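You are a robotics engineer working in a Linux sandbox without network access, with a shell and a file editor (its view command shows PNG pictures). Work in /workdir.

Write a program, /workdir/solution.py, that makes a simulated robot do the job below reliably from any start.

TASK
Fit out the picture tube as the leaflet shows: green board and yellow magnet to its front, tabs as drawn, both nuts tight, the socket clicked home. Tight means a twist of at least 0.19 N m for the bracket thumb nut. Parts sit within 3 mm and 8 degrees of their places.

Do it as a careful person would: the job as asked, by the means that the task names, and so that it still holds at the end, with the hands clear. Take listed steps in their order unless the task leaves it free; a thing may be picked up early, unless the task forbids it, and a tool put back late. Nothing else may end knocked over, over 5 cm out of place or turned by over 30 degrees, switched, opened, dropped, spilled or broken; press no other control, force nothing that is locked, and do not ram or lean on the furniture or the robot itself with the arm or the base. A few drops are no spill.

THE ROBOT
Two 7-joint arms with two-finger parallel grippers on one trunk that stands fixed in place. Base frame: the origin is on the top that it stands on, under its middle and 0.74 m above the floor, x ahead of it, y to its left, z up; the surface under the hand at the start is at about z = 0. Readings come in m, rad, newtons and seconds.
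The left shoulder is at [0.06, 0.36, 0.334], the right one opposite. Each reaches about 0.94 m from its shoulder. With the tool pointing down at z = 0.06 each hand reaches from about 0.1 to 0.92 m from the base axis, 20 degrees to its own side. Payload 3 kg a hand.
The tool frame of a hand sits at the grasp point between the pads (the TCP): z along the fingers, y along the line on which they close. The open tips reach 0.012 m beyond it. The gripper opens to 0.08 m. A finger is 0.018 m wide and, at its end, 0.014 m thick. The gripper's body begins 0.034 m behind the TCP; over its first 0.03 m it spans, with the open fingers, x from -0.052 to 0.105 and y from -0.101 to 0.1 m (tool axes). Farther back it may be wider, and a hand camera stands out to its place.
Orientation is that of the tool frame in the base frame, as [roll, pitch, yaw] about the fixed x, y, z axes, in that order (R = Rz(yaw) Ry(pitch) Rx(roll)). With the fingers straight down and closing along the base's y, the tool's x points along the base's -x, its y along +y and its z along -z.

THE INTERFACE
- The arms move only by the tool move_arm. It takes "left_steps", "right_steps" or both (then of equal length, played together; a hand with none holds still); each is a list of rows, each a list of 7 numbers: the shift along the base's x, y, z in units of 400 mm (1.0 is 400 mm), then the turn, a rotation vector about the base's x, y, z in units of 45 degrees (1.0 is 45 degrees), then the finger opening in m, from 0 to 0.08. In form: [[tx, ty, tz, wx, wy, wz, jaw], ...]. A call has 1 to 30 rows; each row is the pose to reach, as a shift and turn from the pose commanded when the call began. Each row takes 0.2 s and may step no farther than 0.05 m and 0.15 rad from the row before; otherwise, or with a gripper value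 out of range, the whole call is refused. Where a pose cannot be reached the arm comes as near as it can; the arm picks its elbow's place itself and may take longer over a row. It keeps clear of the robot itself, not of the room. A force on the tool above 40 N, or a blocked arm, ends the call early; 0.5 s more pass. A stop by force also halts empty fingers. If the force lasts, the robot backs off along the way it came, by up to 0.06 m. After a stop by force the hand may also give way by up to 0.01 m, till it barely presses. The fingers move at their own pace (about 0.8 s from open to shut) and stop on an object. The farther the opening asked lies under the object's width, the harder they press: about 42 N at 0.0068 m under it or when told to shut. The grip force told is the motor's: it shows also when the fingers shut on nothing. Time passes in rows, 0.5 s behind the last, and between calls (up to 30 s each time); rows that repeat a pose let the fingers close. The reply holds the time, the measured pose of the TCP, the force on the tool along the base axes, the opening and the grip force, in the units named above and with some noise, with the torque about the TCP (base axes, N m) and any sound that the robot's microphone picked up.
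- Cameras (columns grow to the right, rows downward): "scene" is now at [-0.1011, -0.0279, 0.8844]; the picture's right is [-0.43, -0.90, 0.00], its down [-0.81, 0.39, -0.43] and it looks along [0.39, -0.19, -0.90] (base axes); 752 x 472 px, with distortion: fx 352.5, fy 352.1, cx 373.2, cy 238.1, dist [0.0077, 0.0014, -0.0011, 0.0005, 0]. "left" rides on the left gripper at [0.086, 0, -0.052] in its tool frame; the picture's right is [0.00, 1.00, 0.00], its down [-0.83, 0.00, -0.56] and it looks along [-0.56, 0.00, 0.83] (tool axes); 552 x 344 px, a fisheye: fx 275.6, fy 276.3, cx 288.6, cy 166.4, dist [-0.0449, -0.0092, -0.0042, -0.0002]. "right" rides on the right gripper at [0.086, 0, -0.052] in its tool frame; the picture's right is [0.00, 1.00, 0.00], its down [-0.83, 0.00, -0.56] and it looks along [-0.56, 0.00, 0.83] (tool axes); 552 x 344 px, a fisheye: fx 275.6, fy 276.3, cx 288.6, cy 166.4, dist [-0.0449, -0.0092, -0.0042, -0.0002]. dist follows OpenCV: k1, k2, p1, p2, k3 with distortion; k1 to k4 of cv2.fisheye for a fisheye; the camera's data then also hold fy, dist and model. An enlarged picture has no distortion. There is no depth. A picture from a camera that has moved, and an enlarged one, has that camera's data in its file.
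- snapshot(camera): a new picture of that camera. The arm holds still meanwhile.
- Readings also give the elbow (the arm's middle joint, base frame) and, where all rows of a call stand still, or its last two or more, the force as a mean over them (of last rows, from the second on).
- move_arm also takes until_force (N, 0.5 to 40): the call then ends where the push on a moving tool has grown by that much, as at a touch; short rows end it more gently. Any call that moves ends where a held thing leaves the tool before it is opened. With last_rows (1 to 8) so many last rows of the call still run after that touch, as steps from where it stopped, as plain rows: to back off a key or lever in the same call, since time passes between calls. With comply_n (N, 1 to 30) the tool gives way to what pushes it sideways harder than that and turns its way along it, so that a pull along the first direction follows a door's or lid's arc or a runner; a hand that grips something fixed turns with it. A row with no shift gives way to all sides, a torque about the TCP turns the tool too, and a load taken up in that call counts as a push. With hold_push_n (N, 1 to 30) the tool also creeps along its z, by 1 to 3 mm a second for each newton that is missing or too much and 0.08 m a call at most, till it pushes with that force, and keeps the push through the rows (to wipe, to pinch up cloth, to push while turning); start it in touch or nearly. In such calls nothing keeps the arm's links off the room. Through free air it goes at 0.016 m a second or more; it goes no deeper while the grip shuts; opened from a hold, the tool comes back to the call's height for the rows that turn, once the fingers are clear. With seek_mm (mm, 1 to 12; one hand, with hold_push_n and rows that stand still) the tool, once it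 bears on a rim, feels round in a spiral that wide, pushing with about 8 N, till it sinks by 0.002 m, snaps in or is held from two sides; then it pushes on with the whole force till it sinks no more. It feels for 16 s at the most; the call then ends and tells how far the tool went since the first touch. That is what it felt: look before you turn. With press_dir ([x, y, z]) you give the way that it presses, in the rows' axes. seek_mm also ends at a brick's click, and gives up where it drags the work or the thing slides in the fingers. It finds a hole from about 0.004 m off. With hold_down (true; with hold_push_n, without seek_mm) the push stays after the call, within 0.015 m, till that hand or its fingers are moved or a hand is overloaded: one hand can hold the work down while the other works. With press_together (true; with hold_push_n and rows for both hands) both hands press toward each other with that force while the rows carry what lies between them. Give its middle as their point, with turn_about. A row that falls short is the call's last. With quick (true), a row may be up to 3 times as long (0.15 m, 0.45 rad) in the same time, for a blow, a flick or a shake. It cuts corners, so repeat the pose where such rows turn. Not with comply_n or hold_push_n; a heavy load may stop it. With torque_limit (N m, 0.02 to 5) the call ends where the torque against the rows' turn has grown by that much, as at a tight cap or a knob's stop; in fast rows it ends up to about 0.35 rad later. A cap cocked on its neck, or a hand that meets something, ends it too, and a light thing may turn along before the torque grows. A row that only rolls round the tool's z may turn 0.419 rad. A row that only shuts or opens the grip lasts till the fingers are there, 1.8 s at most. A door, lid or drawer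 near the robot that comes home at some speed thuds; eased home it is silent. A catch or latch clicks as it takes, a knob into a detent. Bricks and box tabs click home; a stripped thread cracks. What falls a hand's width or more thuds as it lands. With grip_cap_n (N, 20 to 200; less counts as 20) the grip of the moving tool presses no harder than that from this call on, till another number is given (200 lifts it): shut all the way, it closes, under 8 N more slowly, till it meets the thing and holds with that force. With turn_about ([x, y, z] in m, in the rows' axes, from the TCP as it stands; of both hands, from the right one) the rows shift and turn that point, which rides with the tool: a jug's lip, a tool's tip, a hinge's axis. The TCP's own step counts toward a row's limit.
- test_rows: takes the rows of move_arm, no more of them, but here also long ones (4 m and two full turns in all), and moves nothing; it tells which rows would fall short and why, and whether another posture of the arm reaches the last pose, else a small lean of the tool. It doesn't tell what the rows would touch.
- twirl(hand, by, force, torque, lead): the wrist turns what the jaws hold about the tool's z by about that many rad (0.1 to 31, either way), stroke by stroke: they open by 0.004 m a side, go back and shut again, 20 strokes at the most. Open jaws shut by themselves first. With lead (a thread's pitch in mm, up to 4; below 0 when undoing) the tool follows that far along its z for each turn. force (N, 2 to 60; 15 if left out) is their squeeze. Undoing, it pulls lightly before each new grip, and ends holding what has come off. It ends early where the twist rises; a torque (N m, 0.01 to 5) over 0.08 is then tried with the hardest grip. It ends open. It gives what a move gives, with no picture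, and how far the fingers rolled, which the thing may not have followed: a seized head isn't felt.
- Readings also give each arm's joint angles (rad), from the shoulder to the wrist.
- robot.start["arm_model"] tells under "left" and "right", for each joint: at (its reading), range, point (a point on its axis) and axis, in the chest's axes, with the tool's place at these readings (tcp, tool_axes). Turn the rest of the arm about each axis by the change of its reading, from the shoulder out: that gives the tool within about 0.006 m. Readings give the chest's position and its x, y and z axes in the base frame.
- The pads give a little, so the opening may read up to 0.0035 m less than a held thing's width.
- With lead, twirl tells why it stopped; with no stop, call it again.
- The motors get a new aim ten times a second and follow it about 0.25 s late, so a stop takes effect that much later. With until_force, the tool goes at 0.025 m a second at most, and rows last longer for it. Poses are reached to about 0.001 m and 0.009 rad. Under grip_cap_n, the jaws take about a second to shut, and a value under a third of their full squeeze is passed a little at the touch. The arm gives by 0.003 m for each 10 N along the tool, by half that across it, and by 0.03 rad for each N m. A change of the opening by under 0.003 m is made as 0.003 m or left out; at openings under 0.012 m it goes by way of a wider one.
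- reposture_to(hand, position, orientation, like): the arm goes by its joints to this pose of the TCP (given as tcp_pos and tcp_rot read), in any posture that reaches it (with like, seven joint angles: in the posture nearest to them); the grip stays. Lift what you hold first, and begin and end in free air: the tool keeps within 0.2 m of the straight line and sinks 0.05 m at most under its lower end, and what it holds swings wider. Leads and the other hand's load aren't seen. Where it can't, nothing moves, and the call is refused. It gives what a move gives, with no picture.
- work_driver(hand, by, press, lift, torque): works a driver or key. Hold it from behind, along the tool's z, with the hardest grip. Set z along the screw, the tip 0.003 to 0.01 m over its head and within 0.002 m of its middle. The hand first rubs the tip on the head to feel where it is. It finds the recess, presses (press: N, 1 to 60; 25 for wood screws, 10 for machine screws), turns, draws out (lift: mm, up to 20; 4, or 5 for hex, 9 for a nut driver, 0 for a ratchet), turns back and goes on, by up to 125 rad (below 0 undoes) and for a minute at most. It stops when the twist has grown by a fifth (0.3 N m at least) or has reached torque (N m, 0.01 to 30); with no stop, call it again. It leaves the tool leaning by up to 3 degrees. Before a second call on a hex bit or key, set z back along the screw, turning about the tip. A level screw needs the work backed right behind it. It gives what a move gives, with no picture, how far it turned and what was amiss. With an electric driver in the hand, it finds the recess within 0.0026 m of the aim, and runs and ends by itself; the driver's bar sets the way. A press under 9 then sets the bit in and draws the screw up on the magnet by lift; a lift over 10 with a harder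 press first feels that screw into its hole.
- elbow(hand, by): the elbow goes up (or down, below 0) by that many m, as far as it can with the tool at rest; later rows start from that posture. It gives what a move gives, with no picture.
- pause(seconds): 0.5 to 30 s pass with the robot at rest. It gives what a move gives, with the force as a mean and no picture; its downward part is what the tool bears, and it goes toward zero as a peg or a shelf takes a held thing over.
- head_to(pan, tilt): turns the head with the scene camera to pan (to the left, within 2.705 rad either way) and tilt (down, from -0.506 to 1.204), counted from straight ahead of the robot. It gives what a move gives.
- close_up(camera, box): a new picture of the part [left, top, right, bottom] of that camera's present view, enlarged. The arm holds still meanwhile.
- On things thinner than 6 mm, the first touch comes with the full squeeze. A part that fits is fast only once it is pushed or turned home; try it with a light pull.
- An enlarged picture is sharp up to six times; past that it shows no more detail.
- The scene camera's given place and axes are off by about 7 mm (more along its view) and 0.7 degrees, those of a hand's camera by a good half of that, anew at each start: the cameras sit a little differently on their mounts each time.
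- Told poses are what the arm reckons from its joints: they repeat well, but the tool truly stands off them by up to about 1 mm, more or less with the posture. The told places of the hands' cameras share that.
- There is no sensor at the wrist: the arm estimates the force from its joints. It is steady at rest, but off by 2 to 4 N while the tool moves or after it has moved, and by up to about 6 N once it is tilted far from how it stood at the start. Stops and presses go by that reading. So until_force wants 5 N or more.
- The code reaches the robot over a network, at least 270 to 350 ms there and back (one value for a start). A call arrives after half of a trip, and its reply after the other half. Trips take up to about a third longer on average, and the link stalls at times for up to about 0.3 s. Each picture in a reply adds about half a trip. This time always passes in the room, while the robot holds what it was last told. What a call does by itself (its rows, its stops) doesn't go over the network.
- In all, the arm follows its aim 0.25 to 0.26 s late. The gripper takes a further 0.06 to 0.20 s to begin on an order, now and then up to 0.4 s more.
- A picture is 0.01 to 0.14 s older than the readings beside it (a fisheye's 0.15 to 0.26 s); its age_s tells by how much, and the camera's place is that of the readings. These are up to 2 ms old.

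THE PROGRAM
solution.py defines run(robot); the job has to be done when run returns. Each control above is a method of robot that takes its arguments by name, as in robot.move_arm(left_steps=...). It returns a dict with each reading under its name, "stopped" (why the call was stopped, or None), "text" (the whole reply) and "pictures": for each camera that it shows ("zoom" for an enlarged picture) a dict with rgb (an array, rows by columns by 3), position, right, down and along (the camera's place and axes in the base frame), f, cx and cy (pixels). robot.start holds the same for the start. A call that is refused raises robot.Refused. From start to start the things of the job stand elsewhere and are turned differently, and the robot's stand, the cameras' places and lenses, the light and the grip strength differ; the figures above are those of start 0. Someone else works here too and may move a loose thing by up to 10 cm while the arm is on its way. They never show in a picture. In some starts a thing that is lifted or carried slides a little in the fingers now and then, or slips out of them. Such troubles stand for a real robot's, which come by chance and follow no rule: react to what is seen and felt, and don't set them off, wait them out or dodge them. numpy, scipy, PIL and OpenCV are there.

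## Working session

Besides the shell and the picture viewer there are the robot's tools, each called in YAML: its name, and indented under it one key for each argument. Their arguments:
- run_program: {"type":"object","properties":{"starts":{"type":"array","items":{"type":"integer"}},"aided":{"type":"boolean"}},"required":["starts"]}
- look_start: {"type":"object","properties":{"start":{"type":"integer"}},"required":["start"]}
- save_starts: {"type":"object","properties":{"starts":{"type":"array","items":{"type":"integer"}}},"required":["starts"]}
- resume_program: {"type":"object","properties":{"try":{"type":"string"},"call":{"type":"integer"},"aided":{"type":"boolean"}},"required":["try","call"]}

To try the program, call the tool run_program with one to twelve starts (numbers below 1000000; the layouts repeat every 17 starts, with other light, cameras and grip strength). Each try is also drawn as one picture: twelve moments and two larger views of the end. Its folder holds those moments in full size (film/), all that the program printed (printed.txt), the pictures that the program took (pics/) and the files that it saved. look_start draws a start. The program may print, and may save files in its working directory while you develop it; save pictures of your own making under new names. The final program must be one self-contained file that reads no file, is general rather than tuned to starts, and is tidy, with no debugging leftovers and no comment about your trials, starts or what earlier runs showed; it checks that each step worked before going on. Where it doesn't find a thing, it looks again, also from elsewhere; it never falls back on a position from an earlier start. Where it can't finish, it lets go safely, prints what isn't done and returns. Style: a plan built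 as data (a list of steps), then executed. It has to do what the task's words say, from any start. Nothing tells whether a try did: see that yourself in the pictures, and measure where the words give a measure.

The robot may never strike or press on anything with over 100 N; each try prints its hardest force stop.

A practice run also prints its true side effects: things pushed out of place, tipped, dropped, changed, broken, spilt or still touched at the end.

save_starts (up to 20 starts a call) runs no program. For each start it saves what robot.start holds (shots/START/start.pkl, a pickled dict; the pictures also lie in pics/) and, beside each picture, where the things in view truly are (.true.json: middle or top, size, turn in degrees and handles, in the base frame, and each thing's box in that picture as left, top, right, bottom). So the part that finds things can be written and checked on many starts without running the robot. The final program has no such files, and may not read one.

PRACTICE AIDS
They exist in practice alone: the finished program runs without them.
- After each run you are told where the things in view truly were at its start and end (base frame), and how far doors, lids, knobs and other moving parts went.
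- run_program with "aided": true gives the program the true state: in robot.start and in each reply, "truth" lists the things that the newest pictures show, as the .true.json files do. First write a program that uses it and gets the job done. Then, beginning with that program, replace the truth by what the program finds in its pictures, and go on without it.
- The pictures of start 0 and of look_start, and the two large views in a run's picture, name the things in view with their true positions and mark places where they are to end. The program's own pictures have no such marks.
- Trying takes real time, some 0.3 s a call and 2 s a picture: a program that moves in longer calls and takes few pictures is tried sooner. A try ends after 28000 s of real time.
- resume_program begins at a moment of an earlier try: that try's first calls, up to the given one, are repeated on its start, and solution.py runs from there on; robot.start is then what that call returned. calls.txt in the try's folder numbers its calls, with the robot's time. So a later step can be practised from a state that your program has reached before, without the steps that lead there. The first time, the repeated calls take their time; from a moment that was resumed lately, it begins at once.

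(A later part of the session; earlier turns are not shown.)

View /workdir/pics/a.png

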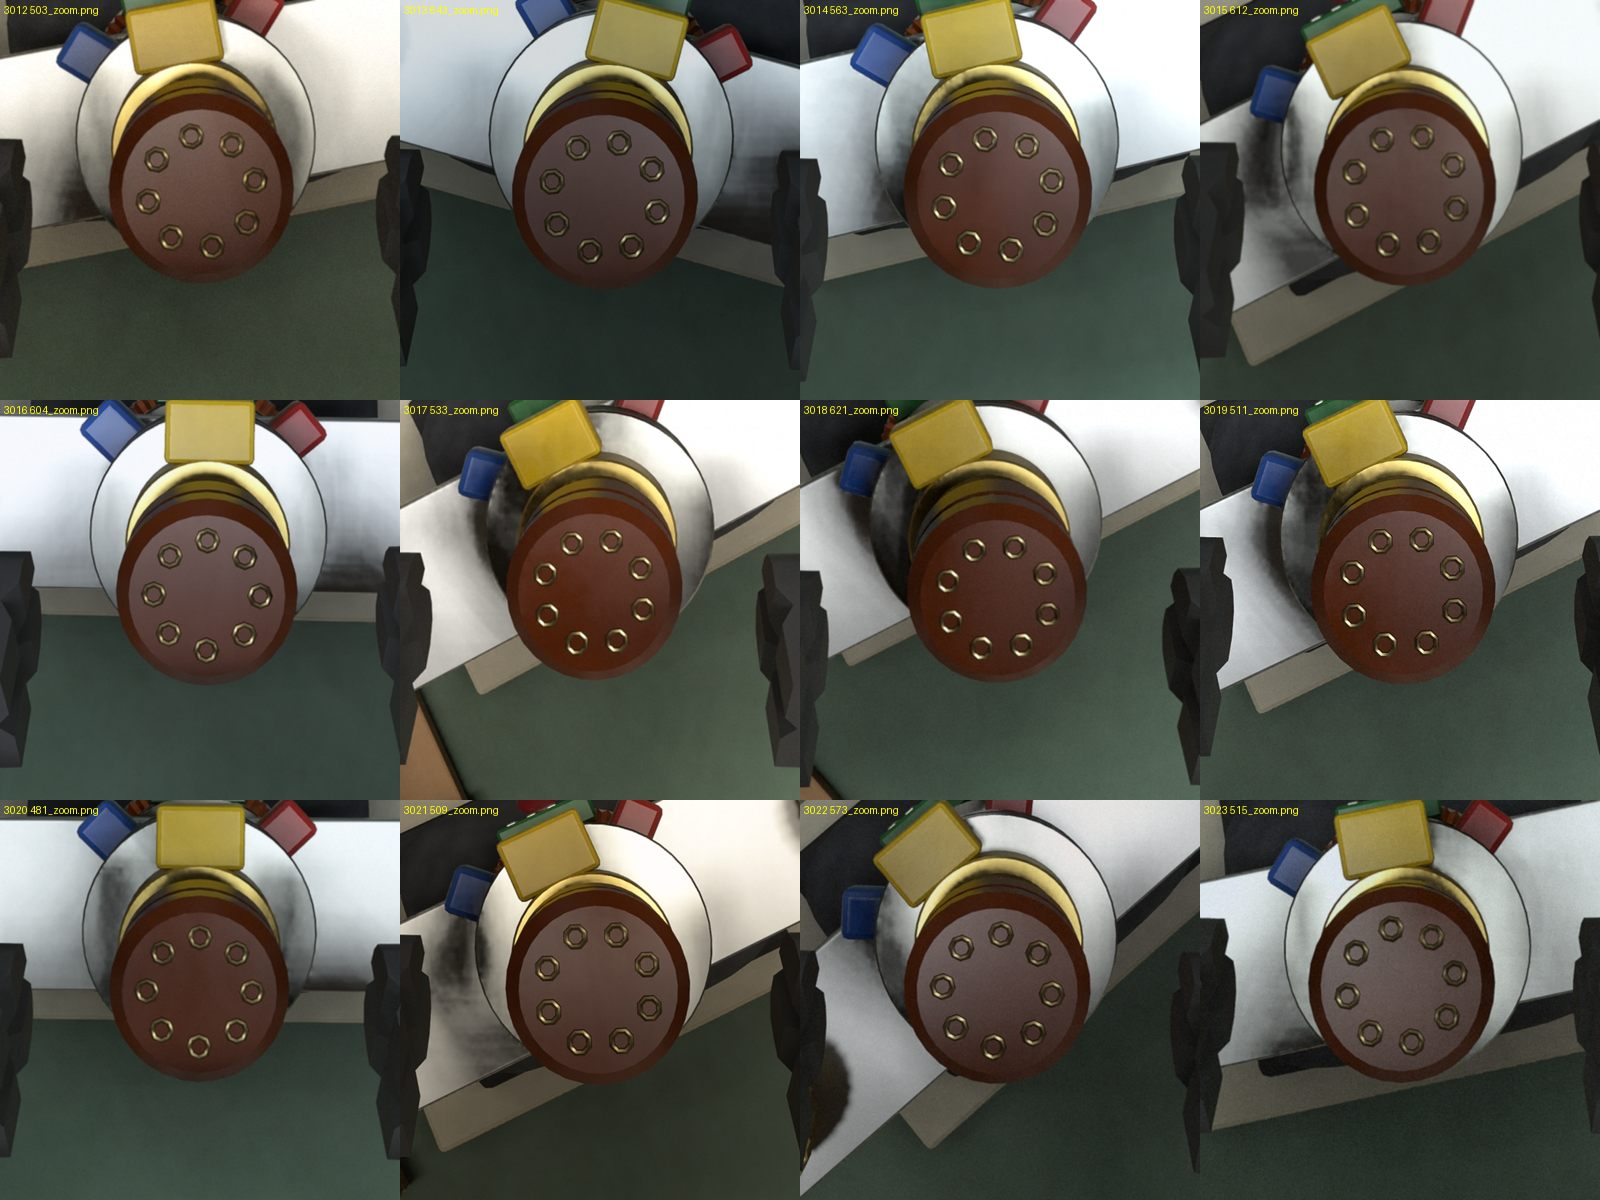

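```bash
cd /workdir; cat src/b_kin.py src/d_parts.py
```

```text
# ---------------------------------------------------------------- the arm's shape

UPPER_ARM, FOREARM, ELBOW_OFFSET, WRIST_OFFSET, WRIST_TO_TCP = 0.316, 0.384, 0.0825, 0.088, 0.207
LINKS = [(0, 0, 0), (0, 0, -1), (0, UPPER_ARM, 1), (ELBOW_OFFSET, 0, 1), (-ELBOW_OFFSET, FOREARM, -1),
         (0, 0, 1), (WRIST_OFFSET, 0, 1)]                   # offset, length and twist in quarter turns
BALLS = np.array([                                          # link, centre in that link's frame, radius
    (0, 0, 0, -.16, .058), (0, 0, -.01, -.11, .06), (0, 0, -.04, -.06, .058), (0, 0, -.03, 0, .056),
    (0, 0, -.075, 0, .056), (1, 0, 0, .03, .056), (1, 0, 0, .075, .056), (1, 0, -.06, .04, .058),
    (1, 0, -.11, .01, .06), (1, 0, -.16, 0, .058), (2, 0, 0, -.1, .06), (2, .02, .02, -.055, .055),
    (2, .0825, .02, 0, .055), (2, .0825, .058, 0, .054), (3, 0, 0, .02, .055), (3, 0, 0, .058, .054),
    (3, -.06, .055, .02, .055), (3, -.0825, .1, 0, .06), (4, 0, 0, -.23, .06), (4, 0, .03, -.18, .05),
    (4, 0, .07, -.13, .035), (4, 0, .085, -.08, .035), (4, 0, .08, 0, .052), (4, 0, .03, 0, .052),
    (5, 0, 0, .005, .05), (5, .045, 0, 0, .048), (5, .088, .035, 0, .047), (5, .088, -.01, 0, .047),
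    (6, 0, 0, .075, .046)])
BALL_LINK, BALL_RADIUS = BALLS[:, 0].astype(int), BALLS[:, 4]
PALM = 0.034                                                # from the TCP back to the gripper's body
SELF_GAP = 0.022                                            # what the arm itself keeps from the robot's body
PAD_MIDDLE = 0.003                                          # from the TCP on to the middle of the pads


def box_points(xs, ys, zs, step):
    """Points on the surface of a box."""
    axes = [np.linspace(a, b, max(2, int(np.ceil(abs(b - a) / step)) + 1)) for a, b in (xs, ys, zs)]
    grid = np.stack(np.meshgrid(*axes, indexing="ij"), -1)
    outer = np.ones(grid.shape[:3], bool)
    outer[1:-1, 1:-1, 1:-1] = False
    return grid[outer]


HAND_BOXES = np.array([[(-.032, .032), (-.102, .102), (-.058, -PALM)], [(-.032, .032), (-.102, .102), (-.115, -.07)],
                       [(-.052, -.036), (-.016, .016), (-.11, -.044)], [(.074, .108), (-.015, .015), (-.08, -.044)],
                       [(.035, .085), (-.007, .007), (-.12, -.085)]])
HAND_BODY = np.vstack([box_points(*box, step) for box, step in zip(HAND_BOXES, (.0125, .025, .016, .016, .02))])
HAND_BALLS = np.array([(x, y * side, z, radius) for side in (1, -1) for x, y, z, radius in   # as the robot reckons it
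                       [(-15, 10, -45, 47), (2, 78, -49, 39), (0, 78, -101, 40), (94, 10, -58, 23)]]) * MM
FINGER = np.vstack([box_points((-.009, .009), (0, .014), (-.006, .011), .009),
                    box_points((-.0105, .0105), (.008, .027), (-.03, -.02), .011)])


def hand_points(jaw, load=None):
    """Points on the hand, and on what it holds, in the tool frame."""
    finger = FINGER + (0, jaw / 2, 0)
    return np.vstack([HAND_BODY, finger, finger * (1, -1, 1)] + ([] if load is None else [load]))


def from_hand(tools, points):
    """For each tool pose, the distances of some points from the gripper's body."""
    local = ((points - tools[:, None, :3, 3]) @ tools[:, :3, :3])[:, :, None]
    outside = np.maximum(HAND_BOXES[:, :, 0] - local, local - HAND_BOXES[:, :, 1])
    return np.linalg.norm(np.maximum(outside, 0), axis=-1).min(2)


class Kinematics:
    """Joint readings to poses and back, for one arm."""

    def __init__(self, start, hand):
        model = start["arm_model"][hand]
        side = 1 if hand == "right" else -1
        self.shoulder = np.array(model["point"][0]) + start["chest position"]
        self.low, self.high = np.array(model["range"]).T
        self.sign = np.array([side, 1, side, -1, side, -1, side])
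        self.zero = np.array([0, 0, 0, 0, 0, np.pi, 0])
        self.mount, self.flange = pose(self.shoulder), level((0, 0, WRIST_TO_TCP), np.pi)
        self.joints = [pose((offset, 0, 0), (twist * np.pi / 2, 0, 0)) for offset, _, twist in LINKS]

    def frames(self, joints):
        """The seven link frames and the tool frame, for each row of joint readings."""
        angles = np.atleast_2d(joints) * self.sign + self.zero
        T, out = self.mount, []
        for (_, length, _), joint, angle in zip(LINKS, self.joints, angles.T):
            spin = np.tile(np.eye(4), (len(angle), 1, 1))
            spin[:, 0, 0] = spin[:, 1, 1] = np.cos(angle)
            spin[:, 1, 0], spin[:, 0, 1], spin[:, 2, 3] = np.sin(angle), -np.sin(angle), length
            T = T @ joint @ spin
            out.append(T)
        return np.stack(out + [T @ self.flange], 1)

    def tool(self, joints):
        return self.frames(joints)[0, 7]

    def margin(self, joints):
        return np.minimum(joints - self.low, self.high - joints).min(-1)

    def postures(self, T):
        """Postures within the joints' ranges that put the tool at T: closest together where the range runs out."""
        def dot(a, b):
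            return (a * b).sum(-1)

        def mix(angle, a, b):
            return np.cos(angle)[:, None] * a + np.sin(angle)[:, None] * b

        upper, fore = np.hypot(UPPER_ARM, ELBOW_OFFSET), np.hypot(FOREARM, ELBOW_OFFSET)
        bends = np.arctan2(ELBOW_OFFSET, UPPER_ARM), np.arctan2(ELBOW_OFFSET, FOREARM)
        t7 = np.arange(self.low[6], self.high[6], 0.008) * self.sign[6]
        x6, y6 = mix(t7, -T[:3, 0], T[:3, 1]), -T[:3, 2]
        reach = T[:3, 3] + WRIST_TO_TCP * y6 - WRIST_OFFSET * x6 - self.shoulder
        d = np.sqrt(dot(reach, reach))
        out = []
        with np.errstate(invalid="ignore"):
            t4 = np.arccos((upper ** 2 + fore ** 2 - d ** 2) / (2 * upper * fore)) - np.pi - sum(bends)
            cone = np.arccos((fore ** 2 + d ** 2 - upper ** 2) / (2 * fore * d)) + bends[1]
            a, b = dot(x6, reach) / d, dot(y6, reach) / d
            for branch in (1, -1):
                t6 = (np.arctan2(a, b) + branch * np.arccos(np.cos(cone) / np.hypot(a, b)) + 1) % (2 * np.pi) - 1
                z5, x5 = mix(t6, y6, x6), mix(t6, x6, -y6)
                x4 = dot(reach, z5)[:, None] * z5 - reach
                x4 /= np.sqrt(dot(x4, x4))[:, None]
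                t5 = np.arctan2(-dot(x4, np.cross(z5, x5)), dot(x4, x5))
                x3, z3 = mix(t4, x4, -z5), mix(t4, z5, x4)
                for flip in (1, -1):
                    t1, t2 = np.arctan2(flip * z3[:, 1], flip * z3[:, 0]), flip * np.arccos(z3[:, 2])
                    ahead = np.c_[np.cos(t1), np.sin(t1), 0 * t1]
                    t3 = np.arctan2(dot(x3, np.cross(UP, ahead)), dot(x3, mix(t2, ahead, -UP)))
                    out.append((np.c_[t1, t2, t3, t4, t5, t6, t7] - self.zero) * self.sign)
            out = np.vstack(out)
            out = out[self.margin(out) > 0.01]
        way = np.cumsum(abs(np.diff(out, axis=0, prepend=9)).max(1) / np.clip(self.margin(out), 0.03, 0.2))
        return out[np.diff(way.astype(int), prepend=-1) > 0]


# ---------------------------------------------------------------- the room

def past_corner(a, b):
    """The distance from a corner's solid, given those from its two faces; below 0 inside."""
    return np.where((a > 0) & (b > 0), np.hypot(a, b), np.maximum(a, b))


class Pillar:
    """An upright cylinder that stands on the bench."""

    def __init__(self, centre, radius, top):
        self.centre, self.radius, self.top = np.array(centre[:2], float), radius, top

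    def distance(self, p):
        aside = np.hypot(p[..., 0] - self.centre[0], p[..., 1] - self.centre[1]) - self.radius
        return past_corner(aside, p[..., 2] - self.top)

    def corners(self):
        """Points round its top and, where it is slender, also farther down."""
        drops = (0, .015, .03) if self.top > 8 * self.radius else (0,)
        return np.array([heading(k * np.pi / 3) * self.radius + (*self.centre, self.top - drop)
                         for k in range(6) for drop in drops])


class Block:
    """A level box that stands on the bench."""

    def __init__(self, centre, azimuth, half, top):
        self.centre, self.half, self.top = np.array(centre[:2], float), half, top
        self.cos, self.sin, self.radius = np.cos(azimuth), np.sin(azimuth), np.hypot(*half)

    def distance(self, p):
        dx, dy, z = p[..., 0] - self.centre[0], p[..., 1] - self.centre[1], p[..., 2]
        x, y = dx * self.cos + dy * self.sin, dy * self.cos - dx * self.sin
        return past_corner(past_corner(abs(x) - self.half[0], abs(y) - self.half[1]), z - self.top)

    def corners(self):
        return np.array([(*self.centre + (x * self.cos - y * self.sin, x * self.sin + y * self.cos), self.top)
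                         for x, y in np.multiply(self.half, list(product((-1, 1), repeat=2)))])


def nearest(obstacles, points, radii=0.0, within=0.06):
    """For each row of points, the least gap to the obstacles, up to `within`."""
    gap = np.full(len(points), within)
    flat, reach = points.reshape(-1, 3), within + np.max(radii)
    low, high = flat.min(0) - reach, flat.max(0) + reach
    for o in obstacles:
        if o.top > low[2] and np.all(o.centre + o.radius > low[:2]) and np.all(o.centre - o.radius < high[:2]):
            gap = np.minimum(gap, (o.distance(points) - radii).min(1))
    return gap


class Space:
    """Gaps between the right arm and the room or the robot, and paths that keep them."""

    def __init__(self, kin):
        self.kin, self.random = kin, np.random.default_rng(1)
        foot = kin.shoulder[:2]
        self.body = [Pillar(foot + .005, .058, .14), Pillar(foot + (-.064, .006), .062, .14),
                     Block(foot + (-.062, .004), 0, (.045, .066), .02),
                     Block(foot * (1, -1) + (.1, 0), 0, (.35, .12), 1.1),
                     Pillar((0, 0), .032, .02), Block((-.04, 0), 0, (.076, .01), .088), Pillar((-.02, 0), .03, 1.1)]
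        self.room, self.corners = [], np.empty((0, 3))

    def furnish(self, room):
        self.room, self.corners = room, np.vstack([o.corners() for o in room])

    def hand_gaps(self, tools, hand):
        """For each tool pose, the hand's least gaps to the room and to the robot's fixed body, and its height."""
        points, balls = (p @ tools[:, :3, :3].transpose(0, 2, 1) + tools[:, None, :3, 3]
                         for p in (hand, HAND_BALLS[:, :3]))
        near = np.all((self.corners > points.min((0, 1)) - .02) & (self.corners < points.max((0, 1)) + .02), 1)
        room = np.min([nearest(self.room, points), from_hand(tools, self.corners[near]).min(1, initial=1),
                       points[:, :len(HAND_BODY), 2].min(1) + .003], 0)
        own = np.minimum(nearest(self.body, points) + .001, nearest(self.body, balls, HAND_BALLS[:, 3]))
        return room, own, points[..., 2].min(1)

    def arm_gaps(self, joints, load=()):
        """For each posture, the links' least gaps to the room and to the robot with the load in its hand."""
        F = self.kin.frames(joints)
        balls = (F[:, BALL_LINK, :3, :3] @ BALLS[:, 1:4, None])[..., 0] + F[:, BALL_LINK][..., :3, 3]
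        moving, outer, inner = BALL_LINK >= 2, BALL_LINK >= 4, BALL_LINK <= 1
        room = np.minimum(nearest(self.room, balls[:, moving], BALL_RADIUS[moving]),
                          (balls[:, moving, 2] - BALL_RADIUS[moving]).min(1))
        apart = np.linalg.norm(balls[:, outer, None] - balls[:, None, inner], axis=-1)
        own = np.minimum(nearest(self.body, balls[:, moving], BALL_RADIUS[moving]),
                         (apart - BALL_RADIUS[outer, None] - BALL_RADIUS[inner]).min((1, 2)))
        if len(load):
            points = load @ F[:, 7, :3, :3].transpose(0, 2, 1) + F[:, 7, None, :3, 3]
            apart = np.linalg.norm(points[:, :, None] - balls[:, None, inner], axis=-1)
            own = np.minimum(own, (apart - BALL_RADIUS[inner]).min((1, 2)))
        near = inner | (BALL_LINK == 4)
        return room, np.minimum(own, (from_hand(F[:, 7], balls[:, near]) - BALL_RADIUS[near]).min(1))

    def gaps(self, joints, hand):
        """Least gaps to the room and to the robot, and the height of the hand's lowest point."""
        room, own, height = self.hand_gaps(self.kin.frames(joints)[:, 7], hand)
        load = hand[len(HAND_BODY) + 2 * len(FINGER):]
        return (*np.minimum((room, own), self.arm_gaps(joints, load)), height)

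    def path(self, start, goal, hand, back, wide, tries):
        """Postures from start to goal with free straight joint moves between them, or None.

        On the way the tool keeps pointing down and stays ahead of x = `back`. The arm strays most in the middle of
        a move, so away from the ends the gap to the room has to widen, up to `wide`.
        """
        ends, tools = np.array(self.gaps([start, goal], hand)), self.kin.frames([start, goal])[:, 7]
        ends = ends - 0.2 * abs(ends - [[0], [SELF_GAP], [0]]) - 0.5 * MM
        places, need = tools[:, :3, 3], np.minimum((.033, .045), ends[1:].min(1))
        lean, back = min(np.cos(55 * DEG), -tools[:, 2, 2].max() - 0.02), min(back, places[:, 0].min() - .02)

        def allowed(q):
            tools, (room, *others) = self.kin.frames(q)[:, 7], self.gaps(q, hand)
            widened = (ends[0] + 0.2 * np.linalg.norm(tools[:, None, :3, 3] - places, axis=-1)).min(1)
            return ((-tools[:, 2, 2] > lean) & (tools[:, 0, 3] > back) & (room > np.minimum(wide, widened))
                    & np.all(np.transpose(others) > need, 1))

        def free(a, b):
            q = np.linspace(a, b, int(abs(b - a).max() / 0.035) + 2)[1:]
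            return allowed(q[::-5]).all() and allowed(q).all()

        if free(start, goal):
            return [start, goal]
        trees = [[(start, None)], [(goal, None)]]
        for k in range(tries):
            order = np.argsort([len(tree) * self.random.random() for tree in trees])     # the hemmed-in one first
            aim = self.sample(start, goal, k) if k % 8 < 4 else self.sample_by(trees[order[0]], allowed)
            tips = {}
            for side in order:
                tips[side] = grow(trees[side], aim, free)
                aim = tips[side][0]
            if np.allclose(tips[0][0], tips[1][0]):
                return self.shorten(unroll(tips[0])[::-1] + unroll(tips[1])[1:], free)
        return None

    def sample_by(self, tree, allowed):
        """A posture close by those of a search tree, where it hasn't been yet."""
        known = np.array([q for q, _ in tree])
        q = known[np.int32(len(known) * np.sqrt(self.random.random(20)))] + self.random.normal(0, 0.2, (20, 7))
        q = np.clip(q, self.kin.low + 0.04, self.kin.high - 0.04)
        return q[np.argmax(allowed(q) * joint_distance(q[:, None], known).min(1))]

    def sample(self, start, goal, k):
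        """A posture to grow the search toward: mostly one with the tool down, above the way."""
        a, b = self.kin.tool(start), self.kin.tool(goal)
        t = self.random.choice([0, 1, self.random.random()])
        between, spread = start + t * (goal - start), min(0.2, 0.04 + k * 0.002)
        if k % 4 < 3:
            place = a[:3, 3] + t * (b[:3, 3] - a[:3, 3]) + self.random.normal(0, spread, 3) * (1, 1, 0)
            place[2] += self.random.uniform(0, 0.25)
            T = self.kin.tool(between) if k % 4 else tool_pose(place, self.random.uniform(-np.pi, np.pi))
            q = self.kin.postures(pose(place, self.random.normal(0, 0.2, 3)) @ pose(-T[:3, 3]) @ T)
            q = q[self.kin.margin(q) > 0.04]
            if len(q):
                return q[np.argmin(joint_distance(q, between) + self.random.uniform(0, 8 * spread, len(q)))]
        return np.clip(between + self.random.normal(0, 4 * spread, 7), self.kin.low + 0.04, self.kin.high - 0.04)

    def shorten(self, path, free):
        for _ in range(2):
            short, i = [path[0]], 0
            while i < len(path) - 1:
                i = next(j for j in range(len(path) - 1, i, -1) if j == i + 1 or free(path[i], path[j]))
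                short.append(path[i])
            path = [q for a, b in zip(short, short[1:]) for q in np.linspace(a, b, 4, endpoint=False)] + short[-1:]
            path.reverse()
        return short[::-1]


def joint_distance(a, b):
    return np.linalg.norm((a - b) * (1, 1, 1, 1, .7, .7, .35), axis=-1)


def grow(tree, aim, free):
    """Extend a tree of (posture, parent) toward the posture `aim`; gives the node that came nearest."""
    node = tree[joint_distance(np.array([q for q, _ in tree]), aim).argmin()]
    for q in np.linspace(node[0], aim, int(np.ceil(abs(aim - node[0]).max() / 0.4)) + 1)[1:9]:
        if not free(node[0], q):
            break
        node = (q, node)
        tree.append(node)
    return node


def unroll(node):
    return [] if node is None else [node[0]] + unroll(node[1])


# ---------------------------------------------------------------- the things

def circle(radius, height, facing=0, centre=(0, 0)):
    """Edge points round a level circle, each as (place, direction, way it faces): up, out (1) or in (-1)."""
    angles = np.linspace(0, 2 * np.pi, max(6, int(2 * np.pi * radius / (1.5 * MM))), endpoint=False)
    out = np.c_[np.cos(angles), np.sin(angles), 0 * angles]
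    return np.stack([out * radius + (*centre, height), np.cross(UP, out), facing * out + (0 if facing else UP)], 1)


def oblong(back, front, half, height, facing=0, step=MM, sides=4):
    """Edge points round a level oblong; with three sides, the back is left out."""
    corners = np.array([(back, -half, height), (front, -half, height), (front, half, height), (back, half, height)])
    edges = []
    for a, b in zip(corners[:sides], np.roll(corners, -1, 0)):
        length = np.linalg.norm(b - a)
        along = (b - a) / length
        edges += [(a + along * s, along, np.cross(along, UP) if facing else UP)
                  for s in np.arange(step, length - step / 2, step)]
    return np.array(edges)


def ring(radius, height, lip=.0116):
    """The edges of a ring whose bore is chamfered to fit the tube's neck."""
    return [circle(radius, height), circle(lip, height), circle(.0105, height - MM),
            circle(radius, 0, 1), circle(.0105, MM, -1)]


def facing(edges, eye):
    """The edges of an upright shape that face the point `eye`."""
    sight = eye - edges[:, 0]
    return edges[(sight * edges[:, 2]).sum(1) > np.minimum(0.1 * np.linalg.norm(sight, axis=1), sight[:, 2] - MM)]


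# Colours are ranges of log(red / green) and log(blue / green), counted from those of the bench.
BENCH = ((-.09, .085), (-.075, .055))
GREY = ((.07, .28), (0, .27))
BEIGE = ((.12, .27), (-.03, .11))
BRASS = ((.07, .46), (-.8, .26))
RUST = ((.45, 1.1), (-.35, .08))
BROWN = ((.22, 1.3), (-.9, .18))
SCARLET = ((.45, 2.5), (-.2, .35))
AZURE = ((-.8, .15), (.35, 1.3))
PALE = (GREY, BEIGE, BRASS)


@dataclass(frozen=True)
class Nose:
    """A tab, board or magnet that stands out along a part's x; `tint` is the way its colour differs from the bench."""
    reach: float
    half: float
    bottom: float
    top: float
    tint: tuple


@dataclass(frozen=True, eq=False)
class Part:
    """A part's frame sits in the middle of its underside, with x along its nose or length."""
    name: str
    radius: float                   # half the width at which it is gripped
    height: float
    rims: list                      # its edges, without those of the nose
    face: float                     # a radius at which its top shows its colour
    colour: tuple
    nose: Nose = None
    foot: float = 0.0               # radius at the underside, where that is wider
    grip_height: float = 0.0        # least height of the pads' middle over the underside
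    symmetry: int = 0               # how many turns look alike; 0 where any does
    lies_at: tuple = (0.0,)         # heights at which its underside may lie
    free: float = np.pi             # how far the closing line may turn from square to the nose
    squeezes: tuple = (0.0,)        # the openings to ask for when gripping it; a soft part has to stay round
    stack: tuple = ()               # where it has a top and an underside: bottom, top, bore and radius of its layers

    def opening(self):
        return 2 * self.radius + .016

    def edges(self):
        n = self.nose
        return np.vstack(self.rims + [oblong(self.radius, n.reach, n.half, z, z < n.top, sides=3)
                                      for z in ((n.top, n.bottom) if n else ())])

    def outline(self):
        """Points on the part, in its own frame."""
        if self is BRACKET:
            return box_points((-.078, .078), (-.019, .019), (0, self.height), .02)
        rim = np.array([heading(a) for a in np.arange(12) * np.pi / 6])
        points = [rim * max(self.radius, self.foot), rim * self.radius + UP * self.height]
        if self.nose:
            n = self.nose
            points.append(box_points((self.radius, n.reach), (-n.half, n.half), (0, n.top), 1))
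        return np.vstack(points)

    def contours(self, eye):
        """The edges that show from the point `eye` of the part's frame, however it lies."""
        if self is BRACKET:
            return facing(self.edges(), eye)
        layers = np.array(self.stack) * MM if self.stack else [(0, self.height, .0108, self.radius)]
        rims = [rim for layer in layers for rim in product(layer[2:], layer[:2])]
        edges = [circle(*rim) for rim in rims if rim[0] and rims.count(rim) == 1]
        for (bottom, top, _, radius), side in product(layers, (1, -1)):
            out = heading(azimuth_of(eye) + side * np.arccos(radius / max(radius, np.hypot(*eye[:2]))))
            edges.append([(out * radius + UP * z, UP, out) for z in np.arange(bottom + MM, top, 1.5 * MM)])
        edges = np.vstack(edges)
        x, y, z = (edges[:, 0] + np.arange(MM, 2 * self.radius, 1.5 * MM)[:, None, None] * eye / np.linalg.norm(eye)).T
        hidden = [np.min([z - bottom, top - z, np.hypot(x, y) - bore, radius - np.hypot(x, y)], 0) > 0.1 * MM
                  for bottom, top, bore, radius in layers]
        return edges[~np.any(hidden, (0, 2))]

    def middle(self, T):
        return apply(T, UP * self.height / 2)

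    def size(self):
        return np.linalg.norm(self.outline() - UP * self.height / 2, axis=1).max()

    def settled(self, T):
        """The pose near T in which the part lies as it should."""
        return level((*self.middle(T)[:2], min(self.lies_at, key=lambda z: abs(z - T[2, 3]))), azimuth_of(T[:3, 0]))

    def lies_well(self, T):
        return abs(apply(T - self.settled(T), self.outline())[:, 2]).max() < .004

    def set_on(self, spot, T):
        """T, shifted till the part's middle is over a spot and its lowest point on it."""
        return shifted(T, spot - (*self.middle(T)[:2], apply(T, self.outline())[:, 2].min()))

    def attitudes(self):
        """The ways in which the part may be turned after a fall."""
        if self is BRACKET:
            return [level(STILL, turn * DEG) @ pose(STILL, (0, tilt * DEG, 0))
                    for turn in range(0, 180, 2) for tilt in (-8, 0, 8)]
        return [level(STILL, turn) @ pose(STILL, (0, tilt, 0))
                for tilt in np.arange(0, 181 if self.stack else 91, 15) * DEG
                for turn in np.linspace(0, 2 * np.pi, 1 + int(36 * np.sin(tilt)), endpoint=False)]

    def obstacles(self, T):
        top = apply(T, self.outline())[:, 2].max()
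        if self is BRACKET:
            return [Block(T[:3, 3], azimuth_of(T[:3, 0]), (.078, .019), top)]
        found = [Pillar(self.middle(T), max(self.radius, self.foot), top)]
        if self.nose:
            middle = apply(T, np.array([self.nose.reach / 2, 0, 0]))
            found.append(Block(middle, azimuth_of(T[:3, 0]), (self.nose.reach / 2, self.nose.half), top))
        return found


REST_TOP = .014                                             # the wooden rest under the bracket
CUSHION = Part("rubber cushion ring", .021, .008, ring(.0208, .008, .01185), .0165, RUST,
               squeezes=3 * (.039, .040, .0395, .0385))
YOKE = Part("deflection yoke", .023, .032, [circle(.0231, .032), circle(.0106, .032)], .017, GREY,
            Nose(.028, .012, .015, .029, (-1, -1)), foot=.027, grip_height=.027, symmetry=1, free=38 * DEG,
            stack=((0, 3, 10.6, 27), (3, 29, 10.6, 16), (29, 32, 10.6, 23.1)))
BRACKET = Part("yoke bracket", .019, .005,
               [oblong(-.078, .078, .019, .005, step=2.5 * MM), oblong(-.078, .078, .019, 0, 1, step=5 * MM),
                circle(.01125, .005), circle(.004, .005, 0, (-.066, 0)), circle(.004, .005, 0, (.066, 0))],
               .015, GREY, grip_height=.005, symmetry=2, lies_at=(REST_TOP, 0.0), free=DEG)
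NUT = Part("bracket thumb nut", .013, .014,
           [circle(.01255, .014), circle(.01255, .004, 1)] + 4 * [circle(.00345, .014)],
           .008, BRASS, grip_height=.012, stack=((0, 4, 3.45, 8), (4, 14, 3.45, 12.55)))
RED = Part("red centring ring", .017, .008, ring(.017, .008), .0143, SCARLET,
           Nose(.031, .005, .0005, .0075, (1, 0)), symmetry=1, free=44 * DEG)
BLUE = replace(RED, name="blue centring ring", colour=AZURE, nose=replace(RED.nose, tint=(0, 1)))
MAGNET = Part("focus magnet", .0225, .014, ring(.0224, .0135, .01155) + [circle(.0219, .014)], .017, GREY)
TRAP = Part("ion trap", .0145, .010, ring(.0143, .010), .013, BRASS,
            Nose(.0251, .0079, .0005, .0095, (.3, -1)), symmetry=1, free=26 * DEG)
SOCKET = Part("neck socket", .013, .018, [circle(.01105, .018), circle(.0129, .0165), circle(.0129, 0, 1)]
              + [circle(r, .018, 0, heading(k * np.pi / 4)[:2] * .0075) for k in range(8) for r in (.0008, .0016)],
              .0045, BROWN, grip_height=.016, symmetry=8,
              stack=((0, 8.8, 7.2, 13), (8.8, 16.5, 0, 12.9), (16.5, 18, 0, 11.1)))

# The tube's frame sits on the bench under the neck, with x to its front.
STAND = np.vstack([oblong(-.058, .058, .080, .008, step=3 * MM), oblong(-.058, .058, .080, 0, 1, step=6 * MM)])
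STAND_FACE = oblong(-.053, .053, .072, .008, step=.01)[:, 0]
ANODE = box_points((.034, .040), (-.004, .004), (.045, .045), .003)                 # the red spot on its front
CAP = np.vstack([circle(.00985, 0), circle(.00885, 0)])
PINS = np.array([heading(k * np.pi / 4) * .00525 for k in (0, 2, 3, 4, 5, 6, 7)])
NECK_RADIUS, CAP_TOP, PIN_TOP = .010, .164, .172
POST_SPAN, POST_TOP, STUD_TOP = .066, .108, .130
THREAD_START = .120                 # where the underside of a nut comes to rest before it is turned
HOVER = .06                         # how far over a part the hand comes and goes


def tube_obstacles(T):
    """The bare tube on its stand."""
    turn, centre = azimuth_of(T[:3, 0]), T[:3, 3]
    found = [Block(centre, turn, (.058, .080), .008), Block(centre, turn, (.044, .057), .038),
             Block(centre, turn, (.034, .044), .055), Pillar(centre, .022, .068),
             Pillar(centre, NECK_RADIUS, CAP_TOP), Pillar(centre, .006, PIN_TOP)]
    for side in (-1, 1):
        post = apply(T, np.array([0, side * POST_SPAN, 0]))
        found += [Pillar(post, .0055, POST_TOP), Pillar(post, .003, STUD_TOP)]
    return found


def rest_obstacles(T):
    """The bracket's rest, if its pose is known: a plate with a rib at each end."""
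    if T is None:
        return []
    turn = azimuth_of(T[:3, 0])
    ribs = [Block(T[:3, 3] + T[:3, 0] * along, turn, (.006, .022), REST_TOP) for along in (-.039, .039)]
    return [Block(T[:3, 3], turn, (.045, .022), .005), *ribs]


@dataclass(eq=False)
class Thing:
    """A part and where it was last seen."""
    part: Part
    T: np.ndarray
```

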